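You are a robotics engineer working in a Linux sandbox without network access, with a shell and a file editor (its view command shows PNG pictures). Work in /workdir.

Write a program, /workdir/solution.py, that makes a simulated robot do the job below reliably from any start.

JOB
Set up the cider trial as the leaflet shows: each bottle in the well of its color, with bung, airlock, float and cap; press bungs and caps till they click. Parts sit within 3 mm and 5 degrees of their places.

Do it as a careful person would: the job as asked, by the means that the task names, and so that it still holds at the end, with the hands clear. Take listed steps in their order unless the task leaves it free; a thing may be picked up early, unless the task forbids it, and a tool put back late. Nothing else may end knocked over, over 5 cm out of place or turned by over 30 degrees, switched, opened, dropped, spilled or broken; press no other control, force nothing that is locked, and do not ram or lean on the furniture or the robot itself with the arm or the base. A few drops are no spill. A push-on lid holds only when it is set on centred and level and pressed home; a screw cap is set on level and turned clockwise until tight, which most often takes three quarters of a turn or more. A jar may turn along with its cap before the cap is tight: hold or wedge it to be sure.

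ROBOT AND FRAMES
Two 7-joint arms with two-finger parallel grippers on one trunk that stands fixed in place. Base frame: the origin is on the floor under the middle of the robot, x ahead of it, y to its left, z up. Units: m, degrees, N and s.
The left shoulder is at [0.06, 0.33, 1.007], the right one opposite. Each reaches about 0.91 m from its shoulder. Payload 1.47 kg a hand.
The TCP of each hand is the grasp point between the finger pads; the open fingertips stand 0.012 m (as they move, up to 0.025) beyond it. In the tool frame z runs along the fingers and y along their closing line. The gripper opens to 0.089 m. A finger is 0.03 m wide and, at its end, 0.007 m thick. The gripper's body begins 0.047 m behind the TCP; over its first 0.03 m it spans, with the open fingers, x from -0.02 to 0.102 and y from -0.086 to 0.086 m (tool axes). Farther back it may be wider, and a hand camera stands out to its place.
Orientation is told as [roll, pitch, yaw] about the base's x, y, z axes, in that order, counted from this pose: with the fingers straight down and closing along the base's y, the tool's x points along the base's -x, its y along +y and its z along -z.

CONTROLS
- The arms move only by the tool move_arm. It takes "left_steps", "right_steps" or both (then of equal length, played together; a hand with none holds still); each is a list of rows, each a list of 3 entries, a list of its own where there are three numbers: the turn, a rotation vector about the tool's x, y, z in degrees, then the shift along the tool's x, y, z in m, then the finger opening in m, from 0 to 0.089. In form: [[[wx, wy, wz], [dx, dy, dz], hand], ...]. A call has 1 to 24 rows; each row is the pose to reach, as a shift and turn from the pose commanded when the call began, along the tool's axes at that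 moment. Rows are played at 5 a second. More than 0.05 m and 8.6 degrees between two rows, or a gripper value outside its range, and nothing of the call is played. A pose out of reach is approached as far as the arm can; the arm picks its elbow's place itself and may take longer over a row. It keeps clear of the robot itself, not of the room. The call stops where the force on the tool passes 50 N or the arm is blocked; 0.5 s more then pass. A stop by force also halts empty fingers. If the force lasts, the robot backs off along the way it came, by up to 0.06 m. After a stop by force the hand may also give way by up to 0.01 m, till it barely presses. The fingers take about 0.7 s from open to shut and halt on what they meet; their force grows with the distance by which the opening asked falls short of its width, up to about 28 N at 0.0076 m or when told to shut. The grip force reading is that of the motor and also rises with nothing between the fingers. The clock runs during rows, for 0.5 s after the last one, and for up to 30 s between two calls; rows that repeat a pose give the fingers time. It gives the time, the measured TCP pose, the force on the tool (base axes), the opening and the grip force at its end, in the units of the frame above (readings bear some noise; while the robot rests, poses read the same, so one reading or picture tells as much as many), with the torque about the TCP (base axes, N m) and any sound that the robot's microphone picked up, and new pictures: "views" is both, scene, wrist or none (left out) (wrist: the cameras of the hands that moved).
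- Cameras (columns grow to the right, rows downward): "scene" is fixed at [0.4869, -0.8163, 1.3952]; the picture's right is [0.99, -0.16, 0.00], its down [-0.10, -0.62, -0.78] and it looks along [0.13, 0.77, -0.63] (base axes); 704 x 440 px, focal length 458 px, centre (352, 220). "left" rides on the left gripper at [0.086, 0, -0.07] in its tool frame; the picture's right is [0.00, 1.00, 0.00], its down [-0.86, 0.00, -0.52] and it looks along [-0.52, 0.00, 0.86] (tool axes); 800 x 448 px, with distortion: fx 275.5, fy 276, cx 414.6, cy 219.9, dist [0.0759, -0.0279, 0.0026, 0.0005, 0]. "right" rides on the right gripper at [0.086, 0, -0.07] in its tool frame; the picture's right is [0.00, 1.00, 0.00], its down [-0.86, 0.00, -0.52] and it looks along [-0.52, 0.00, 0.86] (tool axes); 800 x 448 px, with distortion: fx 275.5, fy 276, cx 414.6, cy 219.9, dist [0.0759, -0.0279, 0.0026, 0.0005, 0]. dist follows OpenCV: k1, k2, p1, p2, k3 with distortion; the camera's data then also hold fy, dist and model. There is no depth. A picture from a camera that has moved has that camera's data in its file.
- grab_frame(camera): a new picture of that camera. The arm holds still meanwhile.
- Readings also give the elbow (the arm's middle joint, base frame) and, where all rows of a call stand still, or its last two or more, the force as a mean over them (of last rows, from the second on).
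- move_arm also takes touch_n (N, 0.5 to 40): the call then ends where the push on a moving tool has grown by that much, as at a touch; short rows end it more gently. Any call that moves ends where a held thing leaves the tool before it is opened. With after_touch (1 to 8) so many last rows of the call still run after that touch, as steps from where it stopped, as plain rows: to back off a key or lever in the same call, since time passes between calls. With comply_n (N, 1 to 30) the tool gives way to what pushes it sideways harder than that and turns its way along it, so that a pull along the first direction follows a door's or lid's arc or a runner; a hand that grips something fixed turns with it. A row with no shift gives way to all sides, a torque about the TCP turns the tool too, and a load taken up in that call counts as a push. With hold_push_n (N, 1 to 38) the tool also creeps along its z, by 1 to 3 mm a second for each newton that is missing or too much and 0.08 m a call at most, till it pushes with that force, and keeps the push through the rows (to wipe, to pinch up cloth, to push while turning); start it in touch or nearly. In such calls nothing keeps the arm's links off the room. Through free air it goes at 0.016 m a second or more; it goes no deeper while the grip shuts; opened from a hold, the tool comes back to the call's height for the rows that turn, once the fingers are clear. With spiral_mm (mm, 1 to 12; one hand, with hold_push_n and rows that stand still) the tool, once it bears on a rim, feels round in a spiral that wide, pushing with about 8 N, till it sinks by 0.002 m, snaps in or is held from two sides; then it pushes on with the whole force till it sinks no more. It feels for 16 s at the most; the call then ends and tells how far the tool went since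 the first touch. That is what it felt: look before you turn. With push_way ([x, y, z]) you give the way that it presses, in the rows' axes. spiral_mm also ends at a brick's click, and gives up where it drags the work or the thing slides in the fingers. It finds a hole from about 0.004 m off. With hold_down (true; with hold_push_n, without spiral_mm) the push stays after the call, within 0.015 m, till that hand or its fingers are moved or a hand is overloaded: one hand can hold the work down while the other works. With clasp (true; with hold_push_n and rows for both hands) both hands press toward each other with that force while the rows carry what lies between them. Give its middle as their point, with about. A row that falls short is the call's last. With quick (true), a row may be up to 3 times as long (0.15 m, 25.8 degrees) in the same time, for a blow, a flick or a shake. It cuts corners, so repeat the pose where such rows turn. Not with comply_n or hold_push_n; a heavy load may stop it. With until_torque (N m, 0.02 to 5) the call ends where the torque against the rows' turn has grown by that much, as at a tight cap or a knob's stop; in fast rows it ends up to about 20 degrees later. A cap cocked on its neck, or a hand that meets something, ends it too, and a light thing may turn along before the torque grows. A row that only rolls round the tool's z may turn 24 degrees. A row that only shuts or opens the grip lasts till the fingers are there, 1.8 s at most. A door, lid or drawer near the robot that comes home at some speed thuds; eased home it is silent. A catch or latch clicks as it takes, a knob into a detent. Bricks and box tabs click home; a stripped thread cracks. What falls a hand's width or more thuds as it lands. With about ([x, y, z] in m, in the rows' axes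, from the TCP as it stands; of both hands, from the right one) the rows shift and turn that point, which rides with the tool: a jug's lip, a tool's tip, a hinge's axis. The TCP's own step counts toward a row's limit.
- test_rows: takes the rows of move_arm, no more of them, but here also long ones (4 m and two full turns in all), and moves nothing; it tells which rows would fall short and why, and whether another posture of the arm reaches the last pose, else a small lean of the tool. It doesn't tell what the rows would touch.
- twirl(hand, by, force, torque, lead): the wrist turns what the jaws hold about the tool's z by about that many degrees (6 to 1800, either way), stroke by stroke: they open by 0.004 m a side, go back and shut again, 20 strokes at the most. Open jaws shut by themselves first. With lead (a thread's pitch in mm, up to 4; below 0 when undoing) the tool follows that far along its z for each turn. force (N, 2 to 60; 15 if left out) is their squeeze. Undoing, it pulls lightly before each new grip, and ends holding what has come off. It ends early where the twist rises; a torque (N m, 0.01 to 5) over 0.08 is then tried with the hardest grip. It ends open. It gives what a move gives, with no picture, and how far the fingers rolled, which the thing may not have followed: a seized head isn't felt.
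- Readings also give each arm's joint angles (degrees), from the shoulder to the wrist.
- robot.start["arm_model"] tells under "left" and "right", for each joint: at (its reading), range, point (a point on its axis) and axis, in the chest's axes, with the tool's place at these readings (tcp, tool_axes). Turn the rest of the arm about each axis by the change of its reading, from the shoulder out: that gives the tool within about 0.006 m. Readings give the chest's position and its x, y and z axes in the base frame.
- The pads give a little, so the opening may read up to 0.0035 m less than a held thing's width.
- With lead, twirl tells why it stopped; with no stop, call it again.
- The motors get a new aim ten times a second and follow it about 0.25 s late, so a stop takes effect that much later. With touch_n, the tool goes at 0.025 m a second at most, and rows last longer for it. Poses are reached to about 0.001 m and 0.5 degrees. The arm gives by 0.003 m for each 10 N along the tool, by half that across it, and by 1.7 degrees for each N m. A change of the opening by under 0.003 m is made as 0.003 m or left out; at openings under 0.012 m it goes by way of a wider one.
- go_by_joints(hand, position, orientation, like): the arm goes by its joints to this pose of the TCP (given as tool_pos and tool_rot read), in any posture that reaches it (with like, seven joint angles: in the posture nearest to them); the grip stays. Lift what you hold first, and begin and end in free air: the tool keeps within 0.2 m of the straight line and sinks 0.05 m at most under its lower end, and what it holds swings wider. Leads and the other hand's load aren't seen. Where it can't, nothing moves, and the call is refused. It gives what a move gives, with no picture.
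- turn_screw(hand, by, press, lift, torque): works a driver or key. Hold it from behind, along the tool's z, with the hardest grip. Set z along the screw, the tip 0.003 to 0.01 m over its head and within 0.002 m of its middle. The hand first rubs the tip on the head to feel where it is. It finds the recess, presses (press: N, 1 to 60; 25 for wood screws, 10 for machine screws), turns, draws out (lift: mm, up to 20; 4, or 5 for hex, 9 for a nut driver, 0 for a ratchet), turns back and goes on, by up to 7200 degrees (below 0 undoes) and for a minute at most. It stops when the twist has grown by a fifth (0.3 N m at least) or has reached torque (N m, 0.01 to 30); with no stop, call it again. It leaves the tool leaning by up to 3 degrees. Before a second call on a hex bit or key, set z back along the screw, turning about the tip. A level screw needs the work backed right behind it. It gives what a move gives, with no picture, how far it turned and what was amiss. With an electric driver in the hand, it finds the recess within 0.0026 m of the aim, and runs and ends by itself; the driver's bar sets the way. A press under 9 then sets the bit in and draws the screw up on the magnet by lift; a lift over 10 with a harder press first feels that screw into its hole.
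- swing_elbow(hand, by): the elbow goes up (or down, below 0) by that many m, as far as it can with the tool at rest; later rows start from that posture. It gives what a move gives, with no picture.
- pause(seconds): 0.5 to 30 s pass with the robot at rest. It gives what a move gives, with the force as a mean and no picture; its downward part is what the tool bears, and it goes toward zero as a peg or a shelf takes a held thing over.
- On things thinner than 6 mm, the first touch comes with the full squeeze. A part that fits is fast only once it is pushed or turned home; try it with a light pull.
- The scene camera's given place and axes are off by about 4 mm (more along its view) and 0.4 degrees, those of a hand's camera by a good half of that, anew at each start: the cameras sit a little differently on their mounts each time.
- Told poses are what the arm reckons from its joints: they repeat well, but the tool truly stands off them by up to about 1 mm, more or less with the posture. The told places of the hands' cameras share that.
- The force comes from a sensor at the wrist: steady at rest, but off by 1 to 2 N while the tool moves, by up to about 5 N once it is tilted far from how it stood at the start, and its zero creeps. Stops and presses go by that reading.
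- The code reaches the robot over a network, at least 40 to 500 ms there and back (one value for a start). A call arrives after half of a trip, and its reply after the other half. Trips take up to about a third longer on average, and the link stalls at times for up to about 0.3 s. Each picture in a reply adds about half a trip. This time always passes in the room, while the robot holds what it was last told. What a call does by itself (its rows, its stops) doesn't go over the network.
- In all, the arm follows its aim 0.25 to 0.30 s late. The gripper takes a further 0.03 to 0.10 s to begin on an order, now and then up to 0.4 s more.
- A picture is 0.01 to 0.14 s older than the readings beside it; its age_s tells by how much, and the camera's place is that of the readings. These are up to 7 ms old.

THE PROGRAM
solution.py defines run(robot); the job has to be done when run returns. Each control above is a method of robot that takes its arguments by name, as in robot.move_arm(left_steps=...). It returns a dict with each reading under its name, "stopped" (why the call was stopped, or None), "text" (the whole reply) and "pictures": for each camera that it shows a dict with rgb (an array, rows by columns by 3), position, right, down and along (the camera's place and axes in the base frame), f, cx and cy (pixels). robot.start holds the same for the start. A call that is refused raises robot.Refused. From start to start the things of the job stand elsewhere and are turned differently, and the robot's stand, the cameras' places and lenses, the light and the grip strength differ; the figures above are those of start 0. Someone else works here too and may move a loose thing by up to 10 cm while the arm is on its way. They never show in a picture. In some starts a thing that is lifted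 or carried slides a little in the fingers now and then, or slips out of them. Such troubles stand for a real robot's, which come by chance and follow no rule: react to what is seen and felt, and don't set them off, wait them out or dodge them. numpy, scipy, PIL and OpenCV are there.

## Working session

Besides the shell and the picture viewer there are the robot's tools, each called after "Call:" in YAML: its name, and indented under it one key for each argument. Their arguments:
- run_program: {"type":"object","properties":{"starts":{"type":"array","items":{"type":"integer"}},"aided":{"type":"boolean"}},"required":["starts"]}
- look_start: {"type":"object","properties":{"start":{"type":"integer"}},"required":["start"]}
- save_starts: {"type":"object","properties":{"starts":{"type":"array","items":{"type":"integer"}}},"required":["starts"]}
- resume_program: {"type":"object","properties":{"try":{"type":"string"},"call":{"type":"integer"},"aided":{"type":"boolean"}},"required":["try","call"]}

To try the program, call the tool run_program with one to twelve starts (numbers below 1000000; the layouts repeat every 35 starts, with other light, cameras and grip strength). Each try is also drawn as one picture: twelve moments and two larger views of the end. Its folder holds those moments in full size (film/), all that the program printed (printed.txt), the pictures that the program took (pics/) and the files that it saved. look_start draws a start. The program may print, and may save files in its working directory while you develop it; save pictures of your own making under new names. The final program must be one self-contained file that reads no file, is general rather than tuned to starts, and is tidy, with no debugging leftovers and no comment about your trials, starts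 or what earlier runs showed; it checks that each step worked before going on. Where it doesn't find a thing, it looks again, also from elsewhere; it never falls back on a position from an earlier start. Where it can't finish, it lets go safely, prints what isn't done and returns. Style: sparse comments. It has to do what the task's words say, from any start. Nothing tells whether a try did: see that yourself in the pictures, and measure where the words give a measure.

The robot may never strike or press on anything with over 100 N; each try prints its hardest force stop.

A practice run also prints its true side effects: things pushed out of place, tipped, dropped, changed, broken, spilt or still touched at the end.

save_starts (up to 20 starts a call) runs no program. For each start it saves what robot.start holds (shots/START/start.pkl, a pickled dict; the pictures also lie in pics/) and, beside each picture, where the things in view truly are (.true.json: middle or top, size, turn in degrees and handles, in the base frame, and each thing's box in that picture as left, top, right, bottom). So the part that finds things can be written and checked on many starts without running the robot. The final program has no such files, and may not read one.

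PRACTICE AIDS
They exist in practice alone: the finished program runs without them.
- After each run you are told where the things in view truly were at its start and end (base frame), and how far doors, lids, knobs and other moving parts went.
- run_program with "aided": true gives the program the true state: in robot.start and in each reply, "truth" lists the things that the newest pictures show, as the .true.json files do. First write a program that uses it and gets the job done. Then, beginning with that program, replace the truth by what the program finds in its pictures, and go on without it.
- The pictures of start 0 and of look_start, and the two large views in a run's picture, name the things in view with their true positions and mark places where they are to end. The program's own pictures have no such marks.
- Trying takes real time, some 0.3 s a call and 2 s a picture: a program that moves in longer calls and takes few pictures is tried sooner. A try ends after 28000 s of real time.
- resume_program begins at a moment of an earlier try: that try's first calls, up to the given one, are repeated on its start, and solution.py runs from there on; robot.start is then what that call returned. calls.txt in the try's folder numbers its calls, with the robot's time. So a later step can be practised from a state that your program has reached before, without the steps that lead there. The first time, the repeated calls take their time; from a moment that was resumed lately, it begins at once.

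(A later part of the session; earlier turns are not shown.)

View /workdir/pics/t.png

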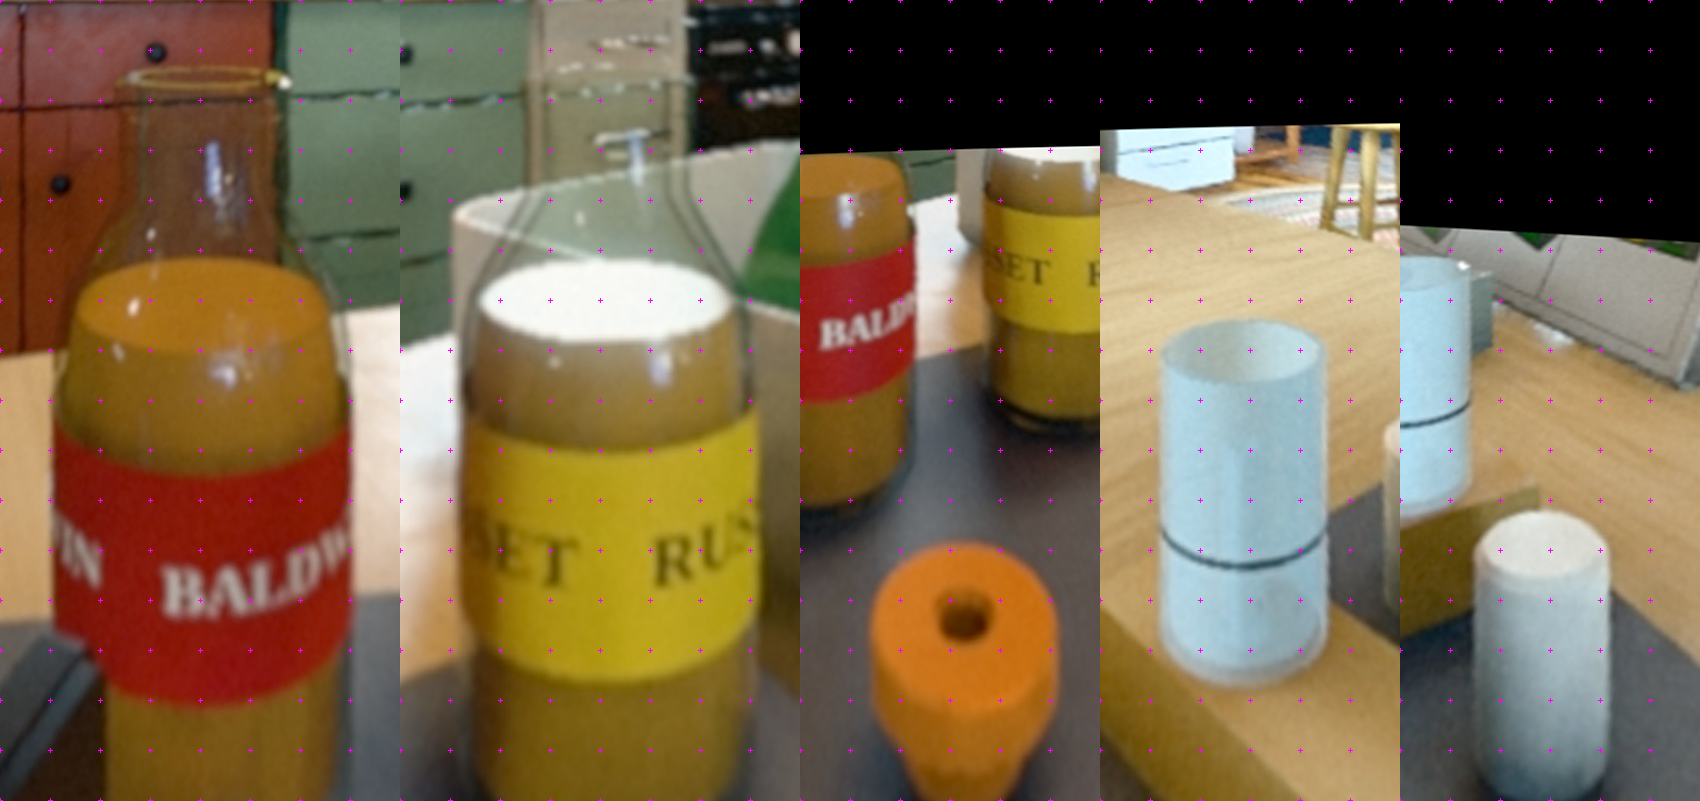

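View /workdir/pics/t2.png

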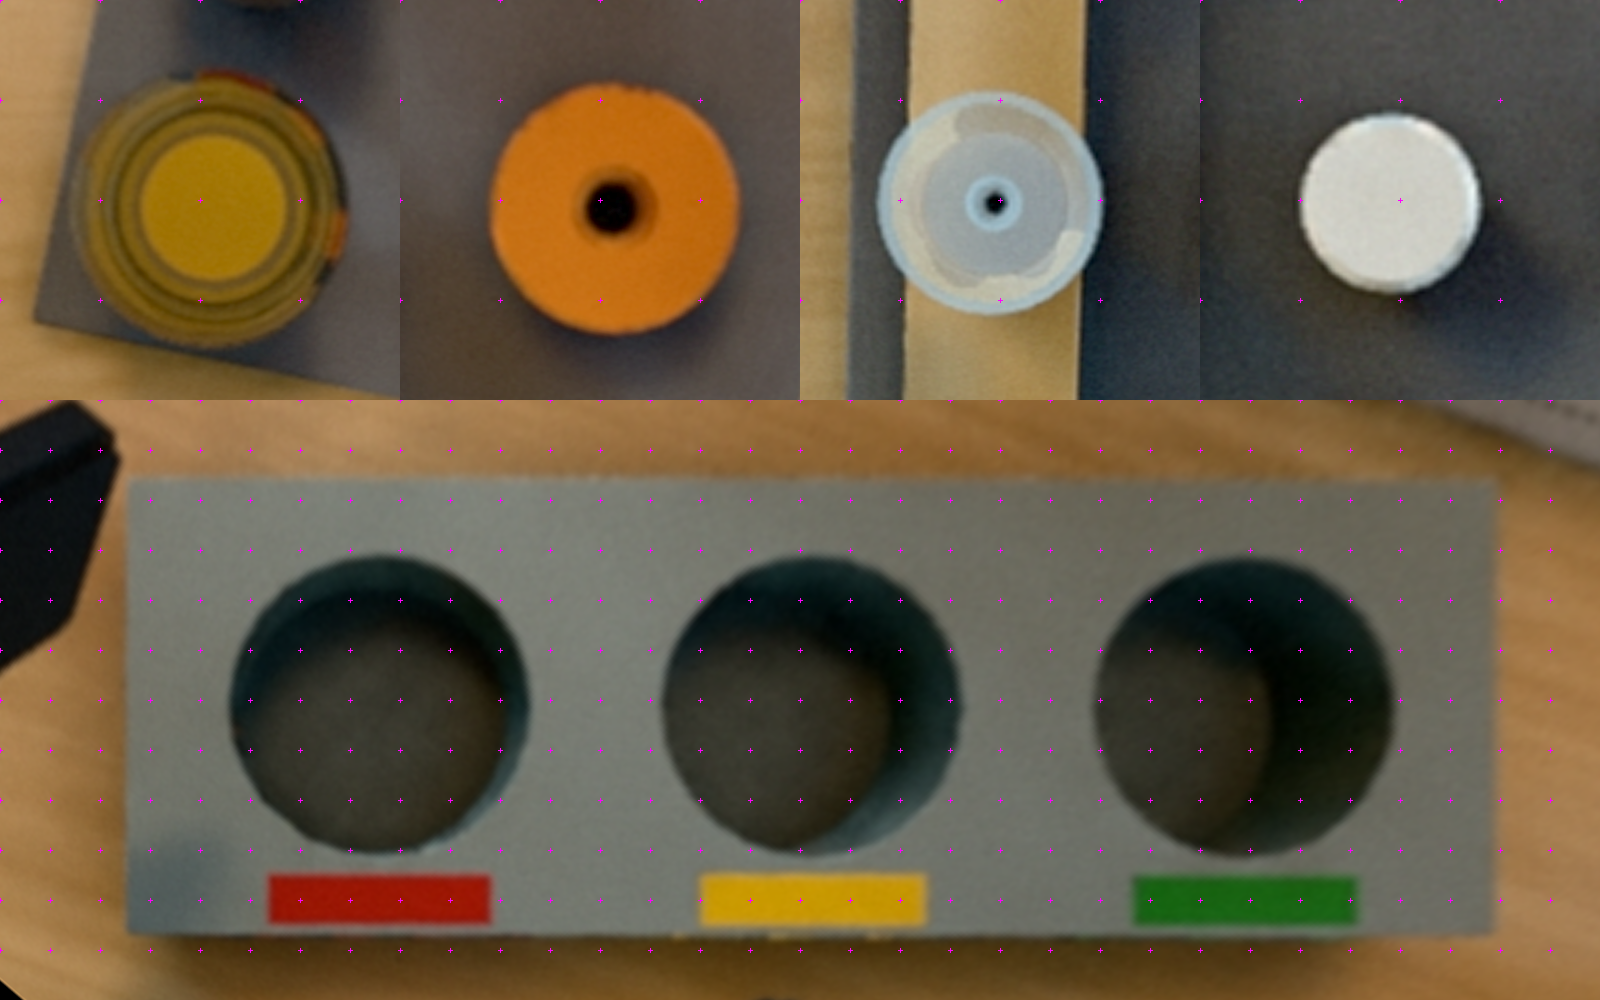

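```bash
cd /workdir/dev; cat > base1.py <<'E'
import numpy as np, cv2, pickle
from scipy.spatial.transform import Rotation as Rot
from scipy.optimize import least_squares
np.set_printoptions(suppress=True,linewidth=200)
R0=np.diag([-1.,1,-1]);UP=np.array([0,0,1.])
def rot_of(rpy): return Rot.from_euler('xyz',rpy,degrees=True).as_matrix()@R0
def rpy_of(R): return Rot.from_matrix(R@R0).as_euler('xyz',degrees=True)
def aim(az,tilt):
    a,t=np.radians([az,tilt])
    h=np.array([np.cos(a),np.sin(a),0]);u=np.array([0,0,1.])
    z=h*np.sin(t)-u*np.cos(t); x=h*np.cos(t)+u*np.sin(t)
    return np.column_stack([x,np.cross(z,x),z])
class H:
    def __init__(s,robot,name):
        s.r=robot;s.n=name;s.last=robot.start;s.gap=0.089;s.sy=0.33 if name=='left' else -0.33
        s.cmd=s.pose()
        if s.get('grasp_force')>8: s.gap=0.
    def get(s,k): return np.array(s.last[s.n+'_'+k])
    def pose(s): return s.get('tool_pos'),rot_of(s.get('tool_rot'))
    def az(s,p): return np.degrees(np.arctan2(p[1]-s.sy,p[0]-0.06))
    def log(s,tag):
        p1,R1=s.pose();p,R=s.cmd
        extra=[l for l in s.last['text'].split('\n') if not l.startswith(('left_','right_','chest','time_s'))]
        print(s.n[0],tag,p1,'e',np.round((p1-p)*1000,1),np.round(Rot.from_matrix(R1@R.T).as_rotvec(degrees=True),1),'F',s.get('contact_force'),'T',s.get('torque'),'g',s.get('finger_gap'),s.get('grasp_force'),'q',s.get('joint angles').round().astype(int),'t',s.last['time_s'],*extra)
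    def joints(s,p,R,like):
        s.last=s.r.go_by_joints(hand=s.n,position=list(map(float,p)),orientation=list(map(float,rpy_of(R))),like=like)
        s.cmd=(np.array(p,float),R);s.log('J')
    def go(s,p=None,R=None,gap=None,step=0.03,views='none',hold=1,tag='go',**kw):
        if gap is not None: s.gap=gap
        p0,Ra=s.cmd
        if R is None: R=Ra
        if p is None: p=p0
        d=Ra.T@(np.array(p)-p0);w=Rot.from_matrix(Ra.T@R).as_rotvec(degrees=True)
        n=int(max(1,np.ceil(np.linalg.norm(d)/step),np.ceil(np.linalg.norm(w)/7)))
        n=min(n,24-hold)
        rows=[[(w*k/n).tolist(),(d*k/n).tolist(),s.gap] for k in list(range(1,n+1))+[n]*hold]
        s.last=s.r.move_arm(**{s.n+'_steps':rows},views=views,**kw)
        s.cmd=(np.array(p,float),R)
        s.log(tag)
        if s.last['stopped'] or 'hold_push_n' in kw: s.cmd=s.pose()
        return s.last
    def by(s,d,**k): return s.go(s.cmd[0]+np.array(d),**k)
    def pause(s,t=0.5):
        s.last=s.r.pause(seconds=t);s.log('pause')
    def settle(s,p,R=None,tol=0.0004):
        if R is None: R=s.cmd[1]
        for i in range(4):
            p1,R1=s.pose()
            if np.linalg.norm(p1-p)<tol: break
            s.go(s.cmd[0]+p-p1,R@R1.T@s.cmd[1],tag='settle')
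    def snap(s):
        return s.r.grab_frame(camera=s.n)
E
cat base1.py - > ../solution.py <<'E'
def run(robot):
    L,Rr=H(robot,'left'),H(robot,'right')
    Rr.joints([0.6,-0.45,1.05],aim(0,30),[0,0,0,130,0,0,0])
    for tilt in (20,30,42):
        print('tilt',tilt)
        L.joints([0.65,0.33,1.02],aim(0,tilt),[0,0,0,130,0,0,0])
        for p in ([0.57,0.35,1.02],[0.57,0.35,0.94],[0.57,0.35,1.02],[0.74,0.0,1.02],[0.74,0.0,0.87],[0.60,0.15,0.87],[0.6,0.15,0.78],[0.6,0.15,1.0],[0.78,0.33,1.0],[0.62,-0.1,1.0],[0.65,0.33,1.02]):
            L.go(p,aim(L.az(p),tilt))
    p=np.array([0.74,0.0,0.95]);L.go(p,aim(L.az(p),35));L.pause();L.pause(2)
    for i in range(6): L.by([0,0,-0.005],step=0.002)
    for i in range(4): L.by([0.0005,0,0])
    for i in range(4): L.by([-0.0005,0,0])
    for i in range(4): L.by([0,0.0005,0])
    for i in range(4): L.by([0,-0.0005,0])
    for i in range(3): L.by([0,0,0])
E
```

```text
(no output)
```

Call:
run_program:
  starts: [0]

```text
start 0: the program ran to its end; ended at 128 s after 65 calls; force stops 0; side effects: none; picture: runs/006_start0/film.png
truly, at the start (base frame, m): soapstone block middle [0.797, -0.039, 0.757], turned -70.0 degrees; red label bottle middle [0.707, 0.353, 0.815], turned -102.0 degrees; airlock middle [0.587, -0.303, 0.789], turned -91.0 degrees; airlock float middle [0.586, -0.368, 0.769], turned -91.0 degrees; yellow label bottle middle [0.796, 0.334, 0.815], turned -102.0 degrees; airlock middle [0.677, -0.305, 0.789], turned -91.0 degrees; airlock float middle [0.676, -0.37, 0.769], turned -91.0 degrees; green label bottle middle [0.619, 0.371, 0.815], turned -102.0 degrees; airlock middle [0.767, -0.307, 0.789], turned -91.0 degrees; airlock float middle [0.766, -0.371, 0.769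], turned -91.0 degrees; rubber bung middle [0.6, 0.278, 0.762], turned -102.0 degrees; dust cap middle [0.585, -0.434, 0.754], turned -91.0 degrees; rubber bung middle [0.688, 0.26, 0.762], turned -102.0 degrees; dust cap middle [0.675, -0.436, 0.754], turned -91.0 degrees; rubber bung middle [0.776, 0.241, 0.762], turned -102.0 degrees; dust cap middle [0.765, -0.437, 0.754], turned -91.0 degrees
truly, at the end (base frame, m): soapstone block middle [0.797, -0.039, 0.757], turned -70.0 degrees; red label bottle middle [0.707, 0.353, 0.815], turned -102.0 degrees; airlock middle [0.587, -0.303, 0.789], turned -91.0 degrees; airlock float middle [0.586, -0.368, 0.769], turned -91.0 degrees; yellow label bottle middle [0.796, 0.334, 0.815], turned -102.0 degrees; airlock middle [0.677, -0.305, 0.789], turned -91.0 degrees; airlock float middle [0.676, -0.37, 0.769], turned -91.0 degrees; green label bottle middle [0.619, 0.371, 0.815], turned -102.0 degrees; airlock middle [0.767, -0.307, 0.789], turned -91.0 degrees; airlock float middle [0.766, -0.371, 0.769], turned -91.0 degrees; rubber bung middle [0.6, 0.278, 0.762], turned -102.0 degrees; dust cap middle [0.585, -0.434, 0.754], turned -91.0 degrees; rubber bung middle [0.688, 0.26, 0.762], turned -102.0 degrees; dust cap middle [0.675, -0.436, 0.754], turned -91.0 degrees; rubber bung middle [0.776, 0.241, 0.762], turned -102.0 degrees; dust cap middle [0.765, -0.437, 0.754], turned -91.0 degrees
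t joints allow a turn about the tool's z of: [210.0, -200.0]
l go [0.7397 0.0007 0.9198] e [-0.3  0.2 -0.2] [-0.1  0.2  0.2] F [ 0.  -0.1  0.1] T [0.03 0.   0.  ] g 0.0888 0.0 q [ 13  40  16  84 -21  23  13] t 117.0 left joints allow a turn about the tool's z of: [210.0, -200.0]
l go [0.7397 0.0007 0.9198] e [-0.3 -0.3 -0.2] [-0.1  0.2  0.2] F [-0.1 -0.1  0.2] T [0.03 0.   0.01] g 0.0888 0.1 q [ 13  40  16  84 -21  23  13] t 118.1 left joints allow a turn about the tool's z of: [210.0, -200.0]
l go [0.7397 0.0006 0.9198] e [-0.3 -0.9 -0.2] [-0.1  0.2  0.2] F [ 0.  -0.1  0. ] T [0.03 0.   0.  ] g 0.0888 0.0 q [ 13  40  16  84 -21  23  13] t 119.2 left joints allow a turn about the tool's z of: [210.0, -200.0]
l go [0.7401 0.0017 0.9199] e [ 0.1 -0.3 -0.1] [-0.1  0.2  0.2] F [-0.2  0.   0.5] T [0.04 0.   0.  ] g 0.0888 0.1 q [ 13  40  16  84 -21  23  13] t 120.2 left joints allow a turn about the tool's z of: [210.0, -200.0]
l go [0.7401 0.0017 0.9198] e [ 0.1  0.2 -0.2] [-0.1  0.2  0.2] F [-0.2 -0.1  0.3] T [0.04 0.   0.01] g 0.0888 0.0 q [ 13  40  16  84 -21  23  13] t 121.3 left joints allow a turn about the tool's z of: [210.0, -200.0]
l go [0.7399 0.0009 0.9199] e [-0.1 -0.1 -0.1] [-0.1  0.2  0.2] F [-0.3 -0.3 -0.1] T [ 0.04 -0.05  0.03] g 0.0888 0.1 q [ 13  40  16  84 -21  23  13] t 122.4 left joints allow a turn about the tool's z of: [210.0, -200.0]
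l go [0.7398 0.0008 0.9199] e [-0.2  0.3 -0.1] [-0.1  0.2  0.2] F [-0.2 -0.2  0. ] T [ 0.04 -0.03  0.02] g 0.0888 0.2 q [ 13  40  16  84 -21  23  13] t 123.5 left joints allow a turn about the tool's z of: [210.0, -200.0]
l go [ 0.7398 -0.0002  0.9198] e [-0.2 -0.2 -0.2] [-0.1  0.2  0.2] F [-0.4 -0.2  0.2] T [ 0.05 -0.03  0.03] g 0.0888 0.0 q [ 13  40  16  84 -21  23  13] t 124.5 left joints allow a turn about the tool's z of: [210.0, -200.0]
l go [ 0.7397 -0.0003  0.9198] e [-0.3 -0.3 -0.2] [-0.1  0.2  0.2] F [-0.4 -0.2  0.2] T [ 0.05 -0.03  0.03] g 0.0888 0.1 q [ 13  40  16  84 -21  23  13] t 125.6 left joints allow a turn about the tool's z of: [210.0, -200.0]
l go [ 0.7397 -0.0003  0.9198] e [-0.3 -0.3 -0.2] [-0.1  0.2  0.2] F [-0.5 -0.3  0.3] T [ 0.06 -0.04  0.03] g 0.0888 0.1 q [ 13  40  16  84 -21  23  13] t 126.7 left joints allow a turn about the tool's z of: [210.0, -200.0]
l go [ 0.7397 -0.0003  0.9198] e [-0.3 -0.3 -0.2] [-0.1  0.2  0.2] F [-0.3 -0.3  0.3] T [ 0.06 -0.02  0.03] g 0.0888 0.1 q [ 13  40  16  84 -21  23  13] t 127.7 left joints allow a turn about the tool's z of: [210.0, -200.0]
```

```bash
cd /workdir; cat $(ls -d runs/*/ | tail -1)printed.txt | sed 's/ F \[.*\] g / /' | cut -c1-170
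```

```text
r J [ 0.6002 -0.4498  1.0496] e [ 0.2  0.2 -0.4] [-0.1 -0.   0.1] 0.0888 0.0 q [  0  -6 -14 121  10  36 -21] t 4.3
tilt 20
l J [0.6504 0.3303 1.0202] e [0.4 0.3 0.2] [-0.2  0.2  0.1] 0.0888 0.0 q [  5   8  -6 106   1  47  -1] t 7.9
l go [0.5698 0.35   1.0203] e [-0.2  0.   0.3] [-0.1 -0.2  0. ] 0.0888 0.1 q [  4  -8  -6 124  -1  44   1] t 9.4 left joints allow a turn about the tool's z of: [180.0, -
l go [0.57   0.35   0.9396] e [ 0.   0.  -0.4] [-0.1 -0.1  0. ] 0.0888 0.1 q [  4  -2  -6 132   0  31   0] t 10.9 left joints allow a turn about the tool's z of: [170.0, 
l go [0.5695 0.3498 1.02  ] e [-0.5 -0.2  0. ] [-0.1 -0.1  0. ] 0.0888 0.1 q [  4  -8  -6 124  -1  44   1] t 12.4 left joints allow a turn about the tool's z of: [180.0, 
l go [ 0.7401 -0.0001  1.0202] e [ 0.1 -0.1  0.2] [ 0.  -0.1 -0.1] 0.0888 0.0 q [22 49 10 43 -9 68  3] t 16.0 left joints allow a turn about the tool's z of: [180.0, -180
l go [0.7396 0.0005 0.8699] e [-0.4  0.5 -0.1] [ 0.1 -0.  -0.1] 0.0888 0.0 q [ 20  50  10  66 -10  44   5] t 18.1 left joints allow a turn about the tool's z of: [200.0, 
l go [0.5998 0.1508 0.8699] e [-0.2  0.8 -0.1] [-0.1 -0.2  0.1] 0.0888 0.1 q [  9  15   9 123  -6  22   4] t 20.4 left joints allow a turn about the tool's z of: [220.0, 
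l go [0.5998 0.1497 0.7799] e [-0.2 -0.3 -0.1] [-0.  -0.1  0. ] 0.0888 0.1 q [ 12  27   5 124 -10  10   8] t 21.8 left joints allow a turn about the tool's z of: [220.0, 
l go [0.5997 0.1498 1.0002] e [-0.3 -0.2  0.2] [-0.  -0.1  0.1] 0.0888 0.0 q [  8   4  11 114  -1  42   1] t 24.3 left joints allow a turn about the tool's z of: [170.0, 
l go [0.78   0.3304 1.0004] e [0.  0.4 0.4] [-0.1  0.1 -0.2] 0.0888 0.0 q [-2 36  2 68 -1 56  0] t 27.0 left joints allow a turn about the tool's z of: [190.0, -190.0]
l go [ 0.6199 -0.1003  1.    ] e [-0.1 -0.3  0. ] [0.1 0.1 0.2] 0.0888 0.0 q [ 27  33  15  74 -10  54   6] t 31.0 left joints allow a turn about the tool's z of: [200.0, 
l go [0.65   0.3307 1.0201] e [0.  0.7 0.1] [-0.  -0.1 -0.2] 0.0888 0.0 q [  0   7   0 106   0  46   0] t 34.9 left joints allow a turn about the tool's z of: [180.0, -17
tilt 30
l J [0.6499 0.3302 1.0201] e [-0.1  0.2  0.1] [ 0.1  0.2 -0.1] 0.0888 0.1 q [  0   2   0 117   0  31   0] t 36.1
l go [0.5695 0.3498 1.02  ] e [-0.5 -0.2  0. ] [ 0.1  0.1 -0.2] 0.0888 0.0 q [ -1 -13  -2 133  -1  29   0] t 37.6 left joints allow a turn about the tool's z of: [220.0, 
l go [0.5699 0.3498 0.94  ] e [-0.1 -0.2  0. ] [ 0.1  0.1 -0.2] 0.0888 0.1 q [ -1  -5  -2 140   0  15   0] t 39.0 left joints allow a turn about the tool's z of: [180.0, 
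l go [0.57   0.3496 1.0199] e [ 0.  -0.4 -0.1] [ 0.1  0.1 -0.2] 0.0888 0.0 q [ -1 -13  -2 133  -1  29   0] t 40.5 left joints allow a turn about the tool's z of: [220.0, 
l go [ 0.7395 -0.      1.0197] e [-0.5 -0.  -0.3] [-0.  -0.2  0. ] 0.0888 0.1 q [ 18  37  12  70 -10  45   5] t 44.1 left joints allow a turn about the tool's z of: [200.
l go [0.7396 0.0001 0.87  ] e [-0.4  0.1  0. ] [-0.  -0.2  0. ] 0.0888 0.0 q [ 19  45   9  81 -13  25   8] t 46.2 left joints allow a turn about the tool's z of: [210.0, 
l go [0.5998 0.1507 0.8696] e [-0.2  0.7 -0.4] [-0.1 -0.2  0. ] 0.0888 0.1 q [  9  14   8 131 -10   5   8] t 48.5 left joints allow a turn about the tool's z of: [230.0, 
l go [0.5998 0.1504 0.78  ] e [-0.2  0.4  0. ] [-0.  -0.1 -0.1] 0.0888 0.2 q [ 18  27  -2 131 -14  -8  12] t 49.9 left joints allow a turn about the tool's z of: [240.0, 
l go [0.5996 0.1499 1.0001] e [-0.4 -0.1  0.1] [-0.  -0.1  0. ] 0.0888 0.1 q [  4   0  14 124   0  26   0] t 52.4 left joints allow a turn about the tool's z of: [170.0, 
l go [0.7804 0.3297 1.0003] e [ 0.4 -0.3  0.3] [0.1 0.  0.1] 0.0888 0.0 q [-3 28  4 85 -3 37  2] t 55.1 left joints allow a turn about the tool's z of: [200.0, -200.0]
l go [ 0.6197 -0.1004  1.0001] e [-0.3 -0.4  0.1] [0.1 0.1 0.1] 0.0888 0.0 q [ 24  26  17  89 -12  36   8] t 59.2 left joints allow a turn about the tool's z of: [200.0, 
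l go [0.6504 0.3301 1.0204] e [0.4 0.1 0.4] [-0.2 -0.  -0. ] 0.0888 0.1 q [ -1   2   1 117   0  30   0] t 63.1 left joints allow a turn about the tool's z of: [170.0, -17
tilt 42
l J [0.6501 0.3306 1.0208] e [0.1 0.6 0.8] [0.1 0.1 0.1] 0.0888 0.1 q [ -1  -1   1 128   0  11   0] t 64.3
l go [0.5699 0.3499 1.0198] e [-0.1 -0.1 -0.2] [ 0.1 -0.1  0.1] 0.0888 0.0 q [ -3 -16   0 144   0  10   0] t 65.8 left joints allow a turn about the tool's z of: [220.0, 
l go [0.5699 0.3501 0.9394] e [-0.1  0.1 -0.6] [ 0.  -0.1 -0. ] 0.0888 0.1 q [ -3  -5   1 150   0  -6   0] t 67.3 left joints allow a turn about the tool's z of: [240.0, 
l go [0.5699 0.3498 1.0203] e [-0.1 -0.2  0.3] [ 0.1 -0.1  0. ] 0.0888 0.0 q [ -2 -16   0 144   0  10   0] t 68.8 left joints allow a turn about the tool's z of: [220.0, 
l go [ 0.7396 -0.0005  1.0198] e [-0.4 -0.5 -0.2] [0.2 0.  0.1] 0.0888 0.0 q [ 13  31  15  86 -17  23  11] t 72.4 left joints allow a turn about the tool's z of: [210.0, 
l go [0.7398 0.0005 0.87  ] e [-0.2  0.5  0. ] [ 0.1 -0.1  0.1] 0.0888 0.0 q [ 19  43   6  92 -22   4  17] t 74.4 left joints allow a turn about the tool's z of: [220.0, 
l go [0.5999 0.15   0.8697] e [-0.1  0.  -0.3] [-0.1  0.1 -0.2] 0.0888 0.0 q [ 27  16 -14 138 -23 -16  21] t 76.7 left joints allow a turn about the tool's z of: [300.0, 
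l go [0.6    0.1503 0.7795] e [ 0.   0.3 -0.5] [-0.1  0.2 -0.2] 0.0888 0.1 q [ 31  32 -16 135 -16 -30  19] t 78.2 left joints allow a turn about the tool's z of: [300.0, 
l go [0.5992 0.1495 0.9997] e [-0.8 -0.5 -0.3] [-0.1 -0.1 -0.1] 0.0888 0.1 q [ -6  -3  25 134   6   6  -5] t 80.7 left joints allow a turn about the tool's z of: [170.0, 
l go [0.7801 0.3303 0.9993] e [ 0.1  0.3 -0.7] [-0.1 -0.2 -0.2] 0.0888 0.1 q [-11  25  12  98 -13  15   9] t 83.5 left joints allow a turn about the tool's z of: [210.0, 
l go [ 0.6201 -0.0999  0.9997] e [ 0.1  0.1 -0.3] [ 0.1 -0.2  0.2] 0.0888 0.1 q [ 19  23  20 102 -23  15  17] t 87.7 left joints allow a turn about the tool's z of: [220.
l go [0.6495 0.3301 1.0196] e [-0.5  0.1 -0.4] [-0.1  0.  -0.2] 0.0888 0.1 q [ -8   0   8 128   2  10  -1] t 91.6 left joints allow a turn about the tool's z of: [170.0, 
l go [ 0.7397 -0.0004  0.9498] e [-0.3 -0.4 -0.2] [-0.1  0.2  0.2] 0.0888 0.1 q [ 12  38  17  83 -20  27  12] t 94.8 left joints allow a turn about the tool's z of: [210.
l pause [ 0.7397 -0.0001  0.9495] e [-0.3 -0.1 -0.5] [-0.1  0.2  0.2] 0.0888 0.1 q [ 12  38  17  83 -20  27  12] t 96.0
l pause [ 0.7397 -0.0001  0.9496] e [-0.3 -0.1 -0.4] [-0.1  0.2  0.2] 0.0888 0.0 q [ 12  38  17  83 -20  27  12] t 98.6
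l go [0.7397 0.0001 0.9448] e [-0.3  0.1 -0.2] [-0.1  0.2  0.2] 0.0888 0.0 q [ 13  38  17  83 -20  26  12] t 100.0 left joints allow a turn about the tool's z of: [210.0,
l go [0.74   0.     0.9397] e [ 0.   0.  -0.3] [-0.1  0.2  0.2] 0.0888 0.1 q [ 13  38  17  83 -20  26  13] t 101.5 left joints allow a turn about the tool's z of: [210.0,
l go [ 0.7402 -0.0002  0.9344] e [ 0.2 -0.2 -0.6] [-0.1  0.2  0.2] 0.0888 0.0 q [ 13  39  16  83 -20  25  13] t 103.0 left joints allow a turn about the tool's z of: [210
l go [0.7399 0.0001 0.93  ] e [-0.1  0.1  0. ] [-0.1  0.2  0.3] 0.0888 0.0 q [ 13  39  16  84 -20  24  13] t 104.5 left joints allow a turn about the tool's z of: [210.0,
l go [ 0.7395 -0.0001  0.9241] e [-0.5 -0.1 -0.9] [-0.1  0.2  0.2] 0.0888 0.0 q [ 13  40  16  84 -21  24  13] t 105.9 left joints allow a turn about the tool's z of: [210
l go [0.74   0.     0.9197] e [ 0.   0.  -0.3] [-0.1  0.2  0.2] 0.0888 0.0 q [ 13  40  16  84 -21  23  13] t 107.4 left joints allow a turn about the tool's z of: [210.0,
l go [ 0.74   -0.0001  0.92  ] e [-0.5 -0.1  0. ] [-0.1  0.2  0.2] 0.0888 0.0 q [ 13  40  16  84 -21  23  13] t 108.5 left joints allow a turn about the tool's z of: [210
l go [ 0.7407 -0.0002  0.92  ] e [-0.3 -0.2  0. ] [-0.1  0.2  0.2] 0.0888 0.1 q [ 13  40  16  84 -21  23  13] t 109.5 left joints allow a turn about the tool's z of: [210
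l go [ 0.7407 -0.0002  0.92  ] e [-0.8 -0.2  0. ] [-0.1  0.2  0.2] 0.0888 0.1 q [ 13  40  16  84 -21  23  13] t 110.6 left joints allow a turn about the tool's z of: [210
l go [ 0.7418 -0.0004  0.9197] e [-0.2 -0.4 -0.3] [-0.1  0.2  0.2] 0.0888 0.0 q [ 13  40  16  84 -21  23  13] t 111.7 left joints allow a turn about the tool's z of: [210
l go [ 0.7418 -0.0004  0.9197] e [ 0.3 -0.4 -0.3] [-0.1  0.2  0.2] 0.0888 0.0 q [ 13  40  16  84 -21  23  13] t 112.8 left joints allow a turn about the tool's z of: [210
l go [ 0.7407 -0.0003  0.9198] e [-0.3 -0.3 -0.2] [-0.1  0.2  0.2] 0.0888 0.0 q [ 13  40  16  84 -21  23  13] t 113.8 left joints allow a turn about the tool's z of: [210
l go [ 0.7408 -0.0004  0.9199] e [ 0.3 -0.4 -0.1] [-0.1  0.2  0.2] 0.0888 0.1 q [ 13  40  16  84 -21  23  13] t 114.9 left joints allow a turn about the tool's z of: [210
l go [ 0.7395 -0.0002  0.9197] e [-0.5 -0.2 -0.3] [-0.1  0.2  0.2] 0.0888 0.0 q [ 13  40  16  84 -21  23  13] t 116.0 left joints allow a turn about the tool's z of: [210
l go [0.7397 0.0007 0.9198] e [-0.3  0.2 -0.2] [-0.1  0.2  0.2] 0.0888 0.0 q [ 13  40  16  84 -21  23  13] t 117.0 left joints allow a turn about the tool's z of: [210.0,
l go [0.7397 0.0007 0.9198] e [-0.3 -0.3 -0.2] [-0.1  0.2  0.2] 0.0888 0.1 q [ 13  40  16  84 -21  23  13] t 118.1 left joints allow a turn about the tool's z of: [210.0,
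l go [0.7397 0.0006 0.9198] e [-0.3 -0.9 -0.2] [-0.1  0.2  0.2] 0.0888 0.0 q [ 13  40  16  84 -21  23  13] t 119.2 left joints allow a turn about the tool's z of: [210.0,
l go [0.7401 0.0017 0.9199] e [ 0.1 -0.3 -0.1] [-0.1  0.2  0.2] 0.0888 0.1 q [ 13  40  16  84 -21  23  13] t 120.2 left joints allow a turn about the tool's z of: [210.0,
l go [0.7401 0.0017 0.9198] e [ 0.1  0.2 -0.2] [-0.1  0.2  0.2] 0.0888 0.0 q [ 13  40  16  84 -21  23  13] t 121.3 left joints allow a turn about the tool's z of: [210.0,
l go [0.7399 0.0009 0.9199] e [-0.1 -0.1 -0.1] [-0.1  0.2  0.2] 0.0888 0.1 q [ 13  40  16  84 -21  23  13] t 122.4 left joints allow a turn about the tool's z of: [210.0,
l go [0.7398 0.0008 0.9199] e [-0.2  0.3 -0.1] [-0.1  0.2  0.2] 0.0888 0.2 q [ 13  40  16  84 -21  23  13] t 123.5 left joints allow a turn about the tool's z of: [210.0,
l go [ 0.7398 -0.0002  0.9198] e [-0.2 -0.2 -0.2] [-0.1  0.2  0.2] 0.0888 0.0 q [ 13  40  16  84 -21  23  13] t 124.5 left joints allow a turn about the tool's z of: [210
l go [ 0.7397 -0.0003  0.9198] e [-0.3 -0.3 -0.2] [-0.1  0.2  0.2] 0.0888 0.1 q [ 13  40  16  84 -21  23  13] t 125.6 left joints allow a turn about the tool's z of: [210
l go [ 0.7397 -0.0003  0.9198] e [-0.3 -0.3 -0.2] [-0.1  0.2  0.2] 0.0888 0.1 q [ 13  40  16  84 -21  23  13] t 126.7 left joints allow a turn about the tool's z of: [210
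l go [ 0.7397 -0.0003  0.9198] e [-0.3 -0.3 -0.2] [-0.1  0.2  0.2] 0.0888 0.1 q [ 13  40  16  84 -21  23  13] t 127.7 left joints allow a turn about the tool's z of: [210
```

```bash
cd /workdir/dev; sed -i "s/if not l.startswith(('left_','right_','chest','time_s'))/if not l.startswith(('left_','right_','chest','time_s','left joints','right joints'))/; s/,'q',s.get('joint angles').round().astype(int)//; s/,np.round(Rot.from_matrix(R1@R.T).as_rotvec(degrees=True),1),'F'/,np.round(Rot.from_matrix(R1@R.T).as_rotvec(degrees=True),1),'F'/" base1.py
cat > proto.py <<'E'
def tip(g): return 0.012+0.055*np.cos(np.arcsin((g/2-0.009)/0.055))-0.042
def tcp_for(top,R,w,depth,s=0.002):
    h=np.cross(R[:,1],[0,0,-1.]);h*=np.sign(h@R[:,2])
    corner=np.array(top)-depth*UP-s*h
    return corner-R@np.array([-0.015,0,tip(w)])
def truth(robot,h=None):
    r=robot.grab_frame(camera='scene' if h is None else h.n)
    return r['truth']
def near(T,name,p): return min([t for t in T if name in t['name']],key=lambda t:np.linalg.norm(np.array(t['centre'])[:len(p)]-p))
def show(T,name,p):
    t=near(T,name,p);print('   >>',t['name'],t['centre'],'tilt',t['tilt'],t['foot_top_z']);return t
def wells(T):
    b=near(T,'block',[0,0]);y=np.radians(b['yaw']);u=np.array([np.cos(y),np.sin(y)])
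    return [np.array(b['centre'][:2])+k*0.085*u for k in(-1,0,1)]
def pick(h,top,w,depth,tilt,op=0.02,lift=1.0):
    R=aim(h.az(top),tilt);p=tcp_for(top,R,w,depth)
    h.go([*p[:2],max(h.cmd[0][2],p[2]+0.05)],R,gap=min(w+op,0.089));h.go(p+[0,0,0.03]);h.snap();h.go(p,step=0.008)
    h.go(gap=0.,hold=2,tag='shut');h.snap()
    h.go([*p[:2],lift],tag='lift')
E
cat base1.py proto.py - > ../solution.py <<'E'
def run(robot):
    L,Rr=H(robot,'left'),H(robot,'right')
    T=robot.start['truth'];W=wells(T)[1]
    Rr.joints([0.6,-0.40,1.05],aim(0,30),[0,0,0,130,0,0,0])
    L.joints([0.62,0.33,1.02],aim(0,30),[0,0,0,130,0,0,0])
    b=np.array(near(T,'green label',[0,0])['centre']);tilt=30
    pick(L,[*b[:2],0.883],0.034,0.022,tilt)
    show(truth(robot,L),'green label',b)
    R=aim(L.az(W),tilt);p=tcp_for([*W,0.775+0.135],R,0.034,0.022)
    L.go([*p[:2],1.0],R);L.go(p+[0,0,0.005]);show(truth(robot,L),'green label',b)
    for i in range(12):
        L.by([0,0,-0.003],step=0.0015)
        if L.get('contact_force')[2]>8: break
    show(L.last['truth'],'green label',b)
    L.go(gap=0.055,hold=2);L.by([0,0,0.05]);T=truth(robot,L);b=show(T,'green label',b)
    mouth=np.array([*b['centre'][:2],b['foot_top_z'][1]])
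    L.go([*L.cmd[0][:2],0.98])
    g=np.array(near(robot.start['truth'],'bung',[0,0])['centre'])
    pick(L,[*g[:2],0.776],0.036,0.011,tilt,lift=0.98)
    p=tcp_for(mouth+[0,0,0.028],R,0.036,0.011)
    L.go([*p[:2],0.98],R);L.go(p+[0,0,0.004]);show(truth(robot,L),'bung',mouth)
    for i in range(20):
        L.by([0,0,-0.002],step=0.001);show(L.last['truth'],'bung',mouth)
        if L.get('contact_force')[2]>35: break
    L.go(gap=0.055,hold=2);L.by([0,0,0.05]);T=truth(robot,L);show(T,'bung',mouth);show(T,'green label',mouth)
E
```

```text
(no output)
```

Call:
run_program:
  starts: [3]
  aided: true

```text
start 3: the program ran to its end; ended at 96 s after 62 calls; force stops 0; side effects: none; picture: runs/007_start3/film.png
truly, at the start (base frame, m): soapstone block middle [0.742, -0.037, 0.757], turned -95.0 degrees; red label bottle middle [0.681, 0.352, 0.815], turned -83.0 degrees; airlock middle [0.596, -0.28, 0.789], turned -96.0 degrees; airlock float middle [0.589, -0.345, 0.769], turned -96.0 degrees; yellow label bottle middle [0.77, 0.364, 0.815], turned -83.0 degrees; airlock middle [0.686, -0.29, 0.789], turned -96.0 degrees; airlock float middle [0.678, -0.355, 0.769], turned -96.0 degrees; green label bottle middle [0.592, 0.34, 0.815], turned -83.0 degrees; airlock middle [0.775, -0.3, 0.789], turned -96.0 degrees; airlock float middle [0.768, -0.365, 0.769], turned -96.0 degrees; rubber bung middle [0.604, 0.246, 0.762], turned -83.0 degrees; dust cap middle [0.582, -0.41, 0.754], turned -96.0 degrees; rubber bung middle [0.694, 0.258, 0.762], turned -83.0 degrees; dust cap middle [0.671, -0.42, 0.754], turned -96.0 degrees; rubber bung middle [0.783, 0.27, 0.762], turned -83.0 degrees; dust cap middle [0.76, -0.43, 0.754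], turned -96.0 degrees
truly, at the end (base frame, m): soapstone block middle [0.742, -0.037, 0.757], turned -95.0 degrees; red label bottle middle [0.681, 0.352, 0.815], turned -83.0 degrees; airlock middle [0.596, -0.28, 0.789], turned -96.0 degrees; airlock float middle [0.589, -0.345, 0.769], turned -96.0 degrees; yellow label bottle middle [0.77, 0.364, 0.815], turned -83.0 degrees; airlock middle [0.686, -0.29, 0.789], turned -96.0 degrees; airlock float middle [0.678, -0.355, 0.769], turned -96.0 degrees; green label bottle middle [0.742, -0.038, 0.816], turned -111.0 degrees; airlock middle [0.775, -0.3, 0.789], turned -96.0 degrees; airlock float middle [0.768, -0.365, 0.769], turned -96.0 degrees; rubber bung middle [0.742, -0.037, 0.886], turned -103.0 degrees; dust cap middle [0.582, -0.41, 0.754], turned -96.0 degrees; rubber bung middle [0.694, 0.258, 0.762], turned -83.0 degrees; dust cap middle [0.671, -0.42, 0.754], turned -96.0 degrees; rubber bung middle [0.783, 0.27, 0.762], turned -83.0 degrees; dust cap middle [0.76, -0.43, 0.754], turned -96.0 degrees
92] tilt 1 [0.878, 0.906]
l go [ 0.7416 -0.0369  0.9228] e [ 0.6 -0.4  9.3] [-0.4 -0.5  0.1] F [-2.2  0.9  9.4] T [0.06 0.06 0.02] g 0.0354 28.2 t 77.2
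   >> rubber bung [0.743, -0.037, 0.892] tilt 1 [0.877, 0.906]
l go [ 0.741  -0.0366  0.9186] e [ 0.  -0.1  7.1] [-0.3 -0.4  0.1] F [-1.6  1.   7.4] T [ 0.    0.04 -0.02] g 0.0354 27.8 t 78.7
   >> rubber bung [0.742, -0.037, 0.887] tilt 1 [0.873, 0.902]
l go [ 0.7413 -0.0368  0.9187] e [ 0.3 -0.3  9.2] [-0.3 -0.4  0.1] F [-2.5  1.3  9.7] T [ 0.09  0.16 -0.01] g 0.0354 28.0 t 80.2
   >> rubber bung [0.743, -0.037, 0.888] tilt 1 [0.873, 0.902]
l go [ 0.7415 -0.0369  0.9186] e [ 0.5 -0.4 11.1] [-0.4 -0.5  0.1] F [-3.3  1.6 11.2] T [0.07 0.14 0.03] g 0.0354 27.2 t 81.6
   >> rubber bung [0.743, -0.037, 0.887] tilt 1 [0.873, 0.902]
l go [ 0.7414 -0.0369  0.9186] e [ 0.4 -0.4 13.1] [-0.4 -0.6  0.1] F [-3.4  1.9 12.6] T [0.06 0.13 0.03] g 0.0354 28.5 t 83.1
   >> rubber bung [0.743, -0.037, 0.887] tilt 1 [0.873, 0.902]
l go [ 0.7415 -0.037   0.9185] e [ 0.5 -0.5 15. ] [-0.5 -0.8  0.2] F [-4.2  2.2 14.4] T [0.09 0.15 0.08] g 0.0354 27.7 t 84.5
   >> rubber bung [0.743, -0.038, 0.887] tilt 1 [0.873, 0.902]
l go [ 0.742  -0.0377  0.9185] e [ 1.  -1.2 17. ] [-0.5 -0.8  0.2] F [-4.8  2.4 15.9] T [0.1  0.14 0.08] g 0.0354 28.0 t 86.0
   >> rubber bung [0.743, -0.038, 0.887] tilt 1 [0.873, 0.902]
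l go [ 0.742  -0.0377  0.9183] e [ 1.  -1.2 18.8] [-0.7 -1.1  0.1] F [-4.4  1.7 17.5] T [0.03 0.09 0.04] g 0.0354 28.6 t 87.5
   >> rubber bung [0.743, -0.038, 0.887] tilt 1 [0.873, 0.902]
l go [ 0.7423 -0.038   0.9181] e [ 1.3 -1.5 20.6] [-0.8 -1.1  0.2] F [-5.3  2.1 19.2] T [0.05 0.12 0.06] g 0.0354 27.7 t 88.9
   >> rubber bung [0.744, -0.038, 0.887] tilt 1 [0.872, 0.901]
l go [ 0.7423 -0.0381  0.918 ] e [ 1.3 -1.6 22.5] [-0.8 -1.2  0.2] F [-5.2  2.1 20.5] T [0.08 0.19 0.06] g 0.0354 27.6 t 90.4
   >> rubber bung [0.744, -0.038, 0.887] tilt 1 [0.872, 0.901]
l go [ 0.7423 -0.0381  0.9179] e [ 1.3 -1.6 24.4] [-0.9 -1.2  0.2] F [-6.1  2.4 22.2] T [0.09 0.17 0.09] g 0.0354 27.7 t 91.9
   >> rubber bung [0.744, -0.039, 0.887] tilt 1 [0.872, 0.901]
l go [ 0.7424 -0.038   0.9179] e [ 1.4 -1.5 24.4] [-0.8 -1.1  0.2] F [ 0.3 -0.1 -0.1] T [ 0.    0.03 -0.01] g 0.0551 0.1 t 94.2
l go [ 0.7407 -0.0364  0.9445] e [-0.3  0.1  1. ] [-0.3 -0.3  0.3] F [ 0.3  0.  -0.2] T [-0.01  0.03 -0.03] g 0.0551 0.0 t 95.4
   >> rubber bung [0.742, -0.037, 0.886] tilt 2 [0.871, 0.901]
   >> green label bottle [0.742, -0.038, 0.816] tilt 0 [0.749, 0.884]
```

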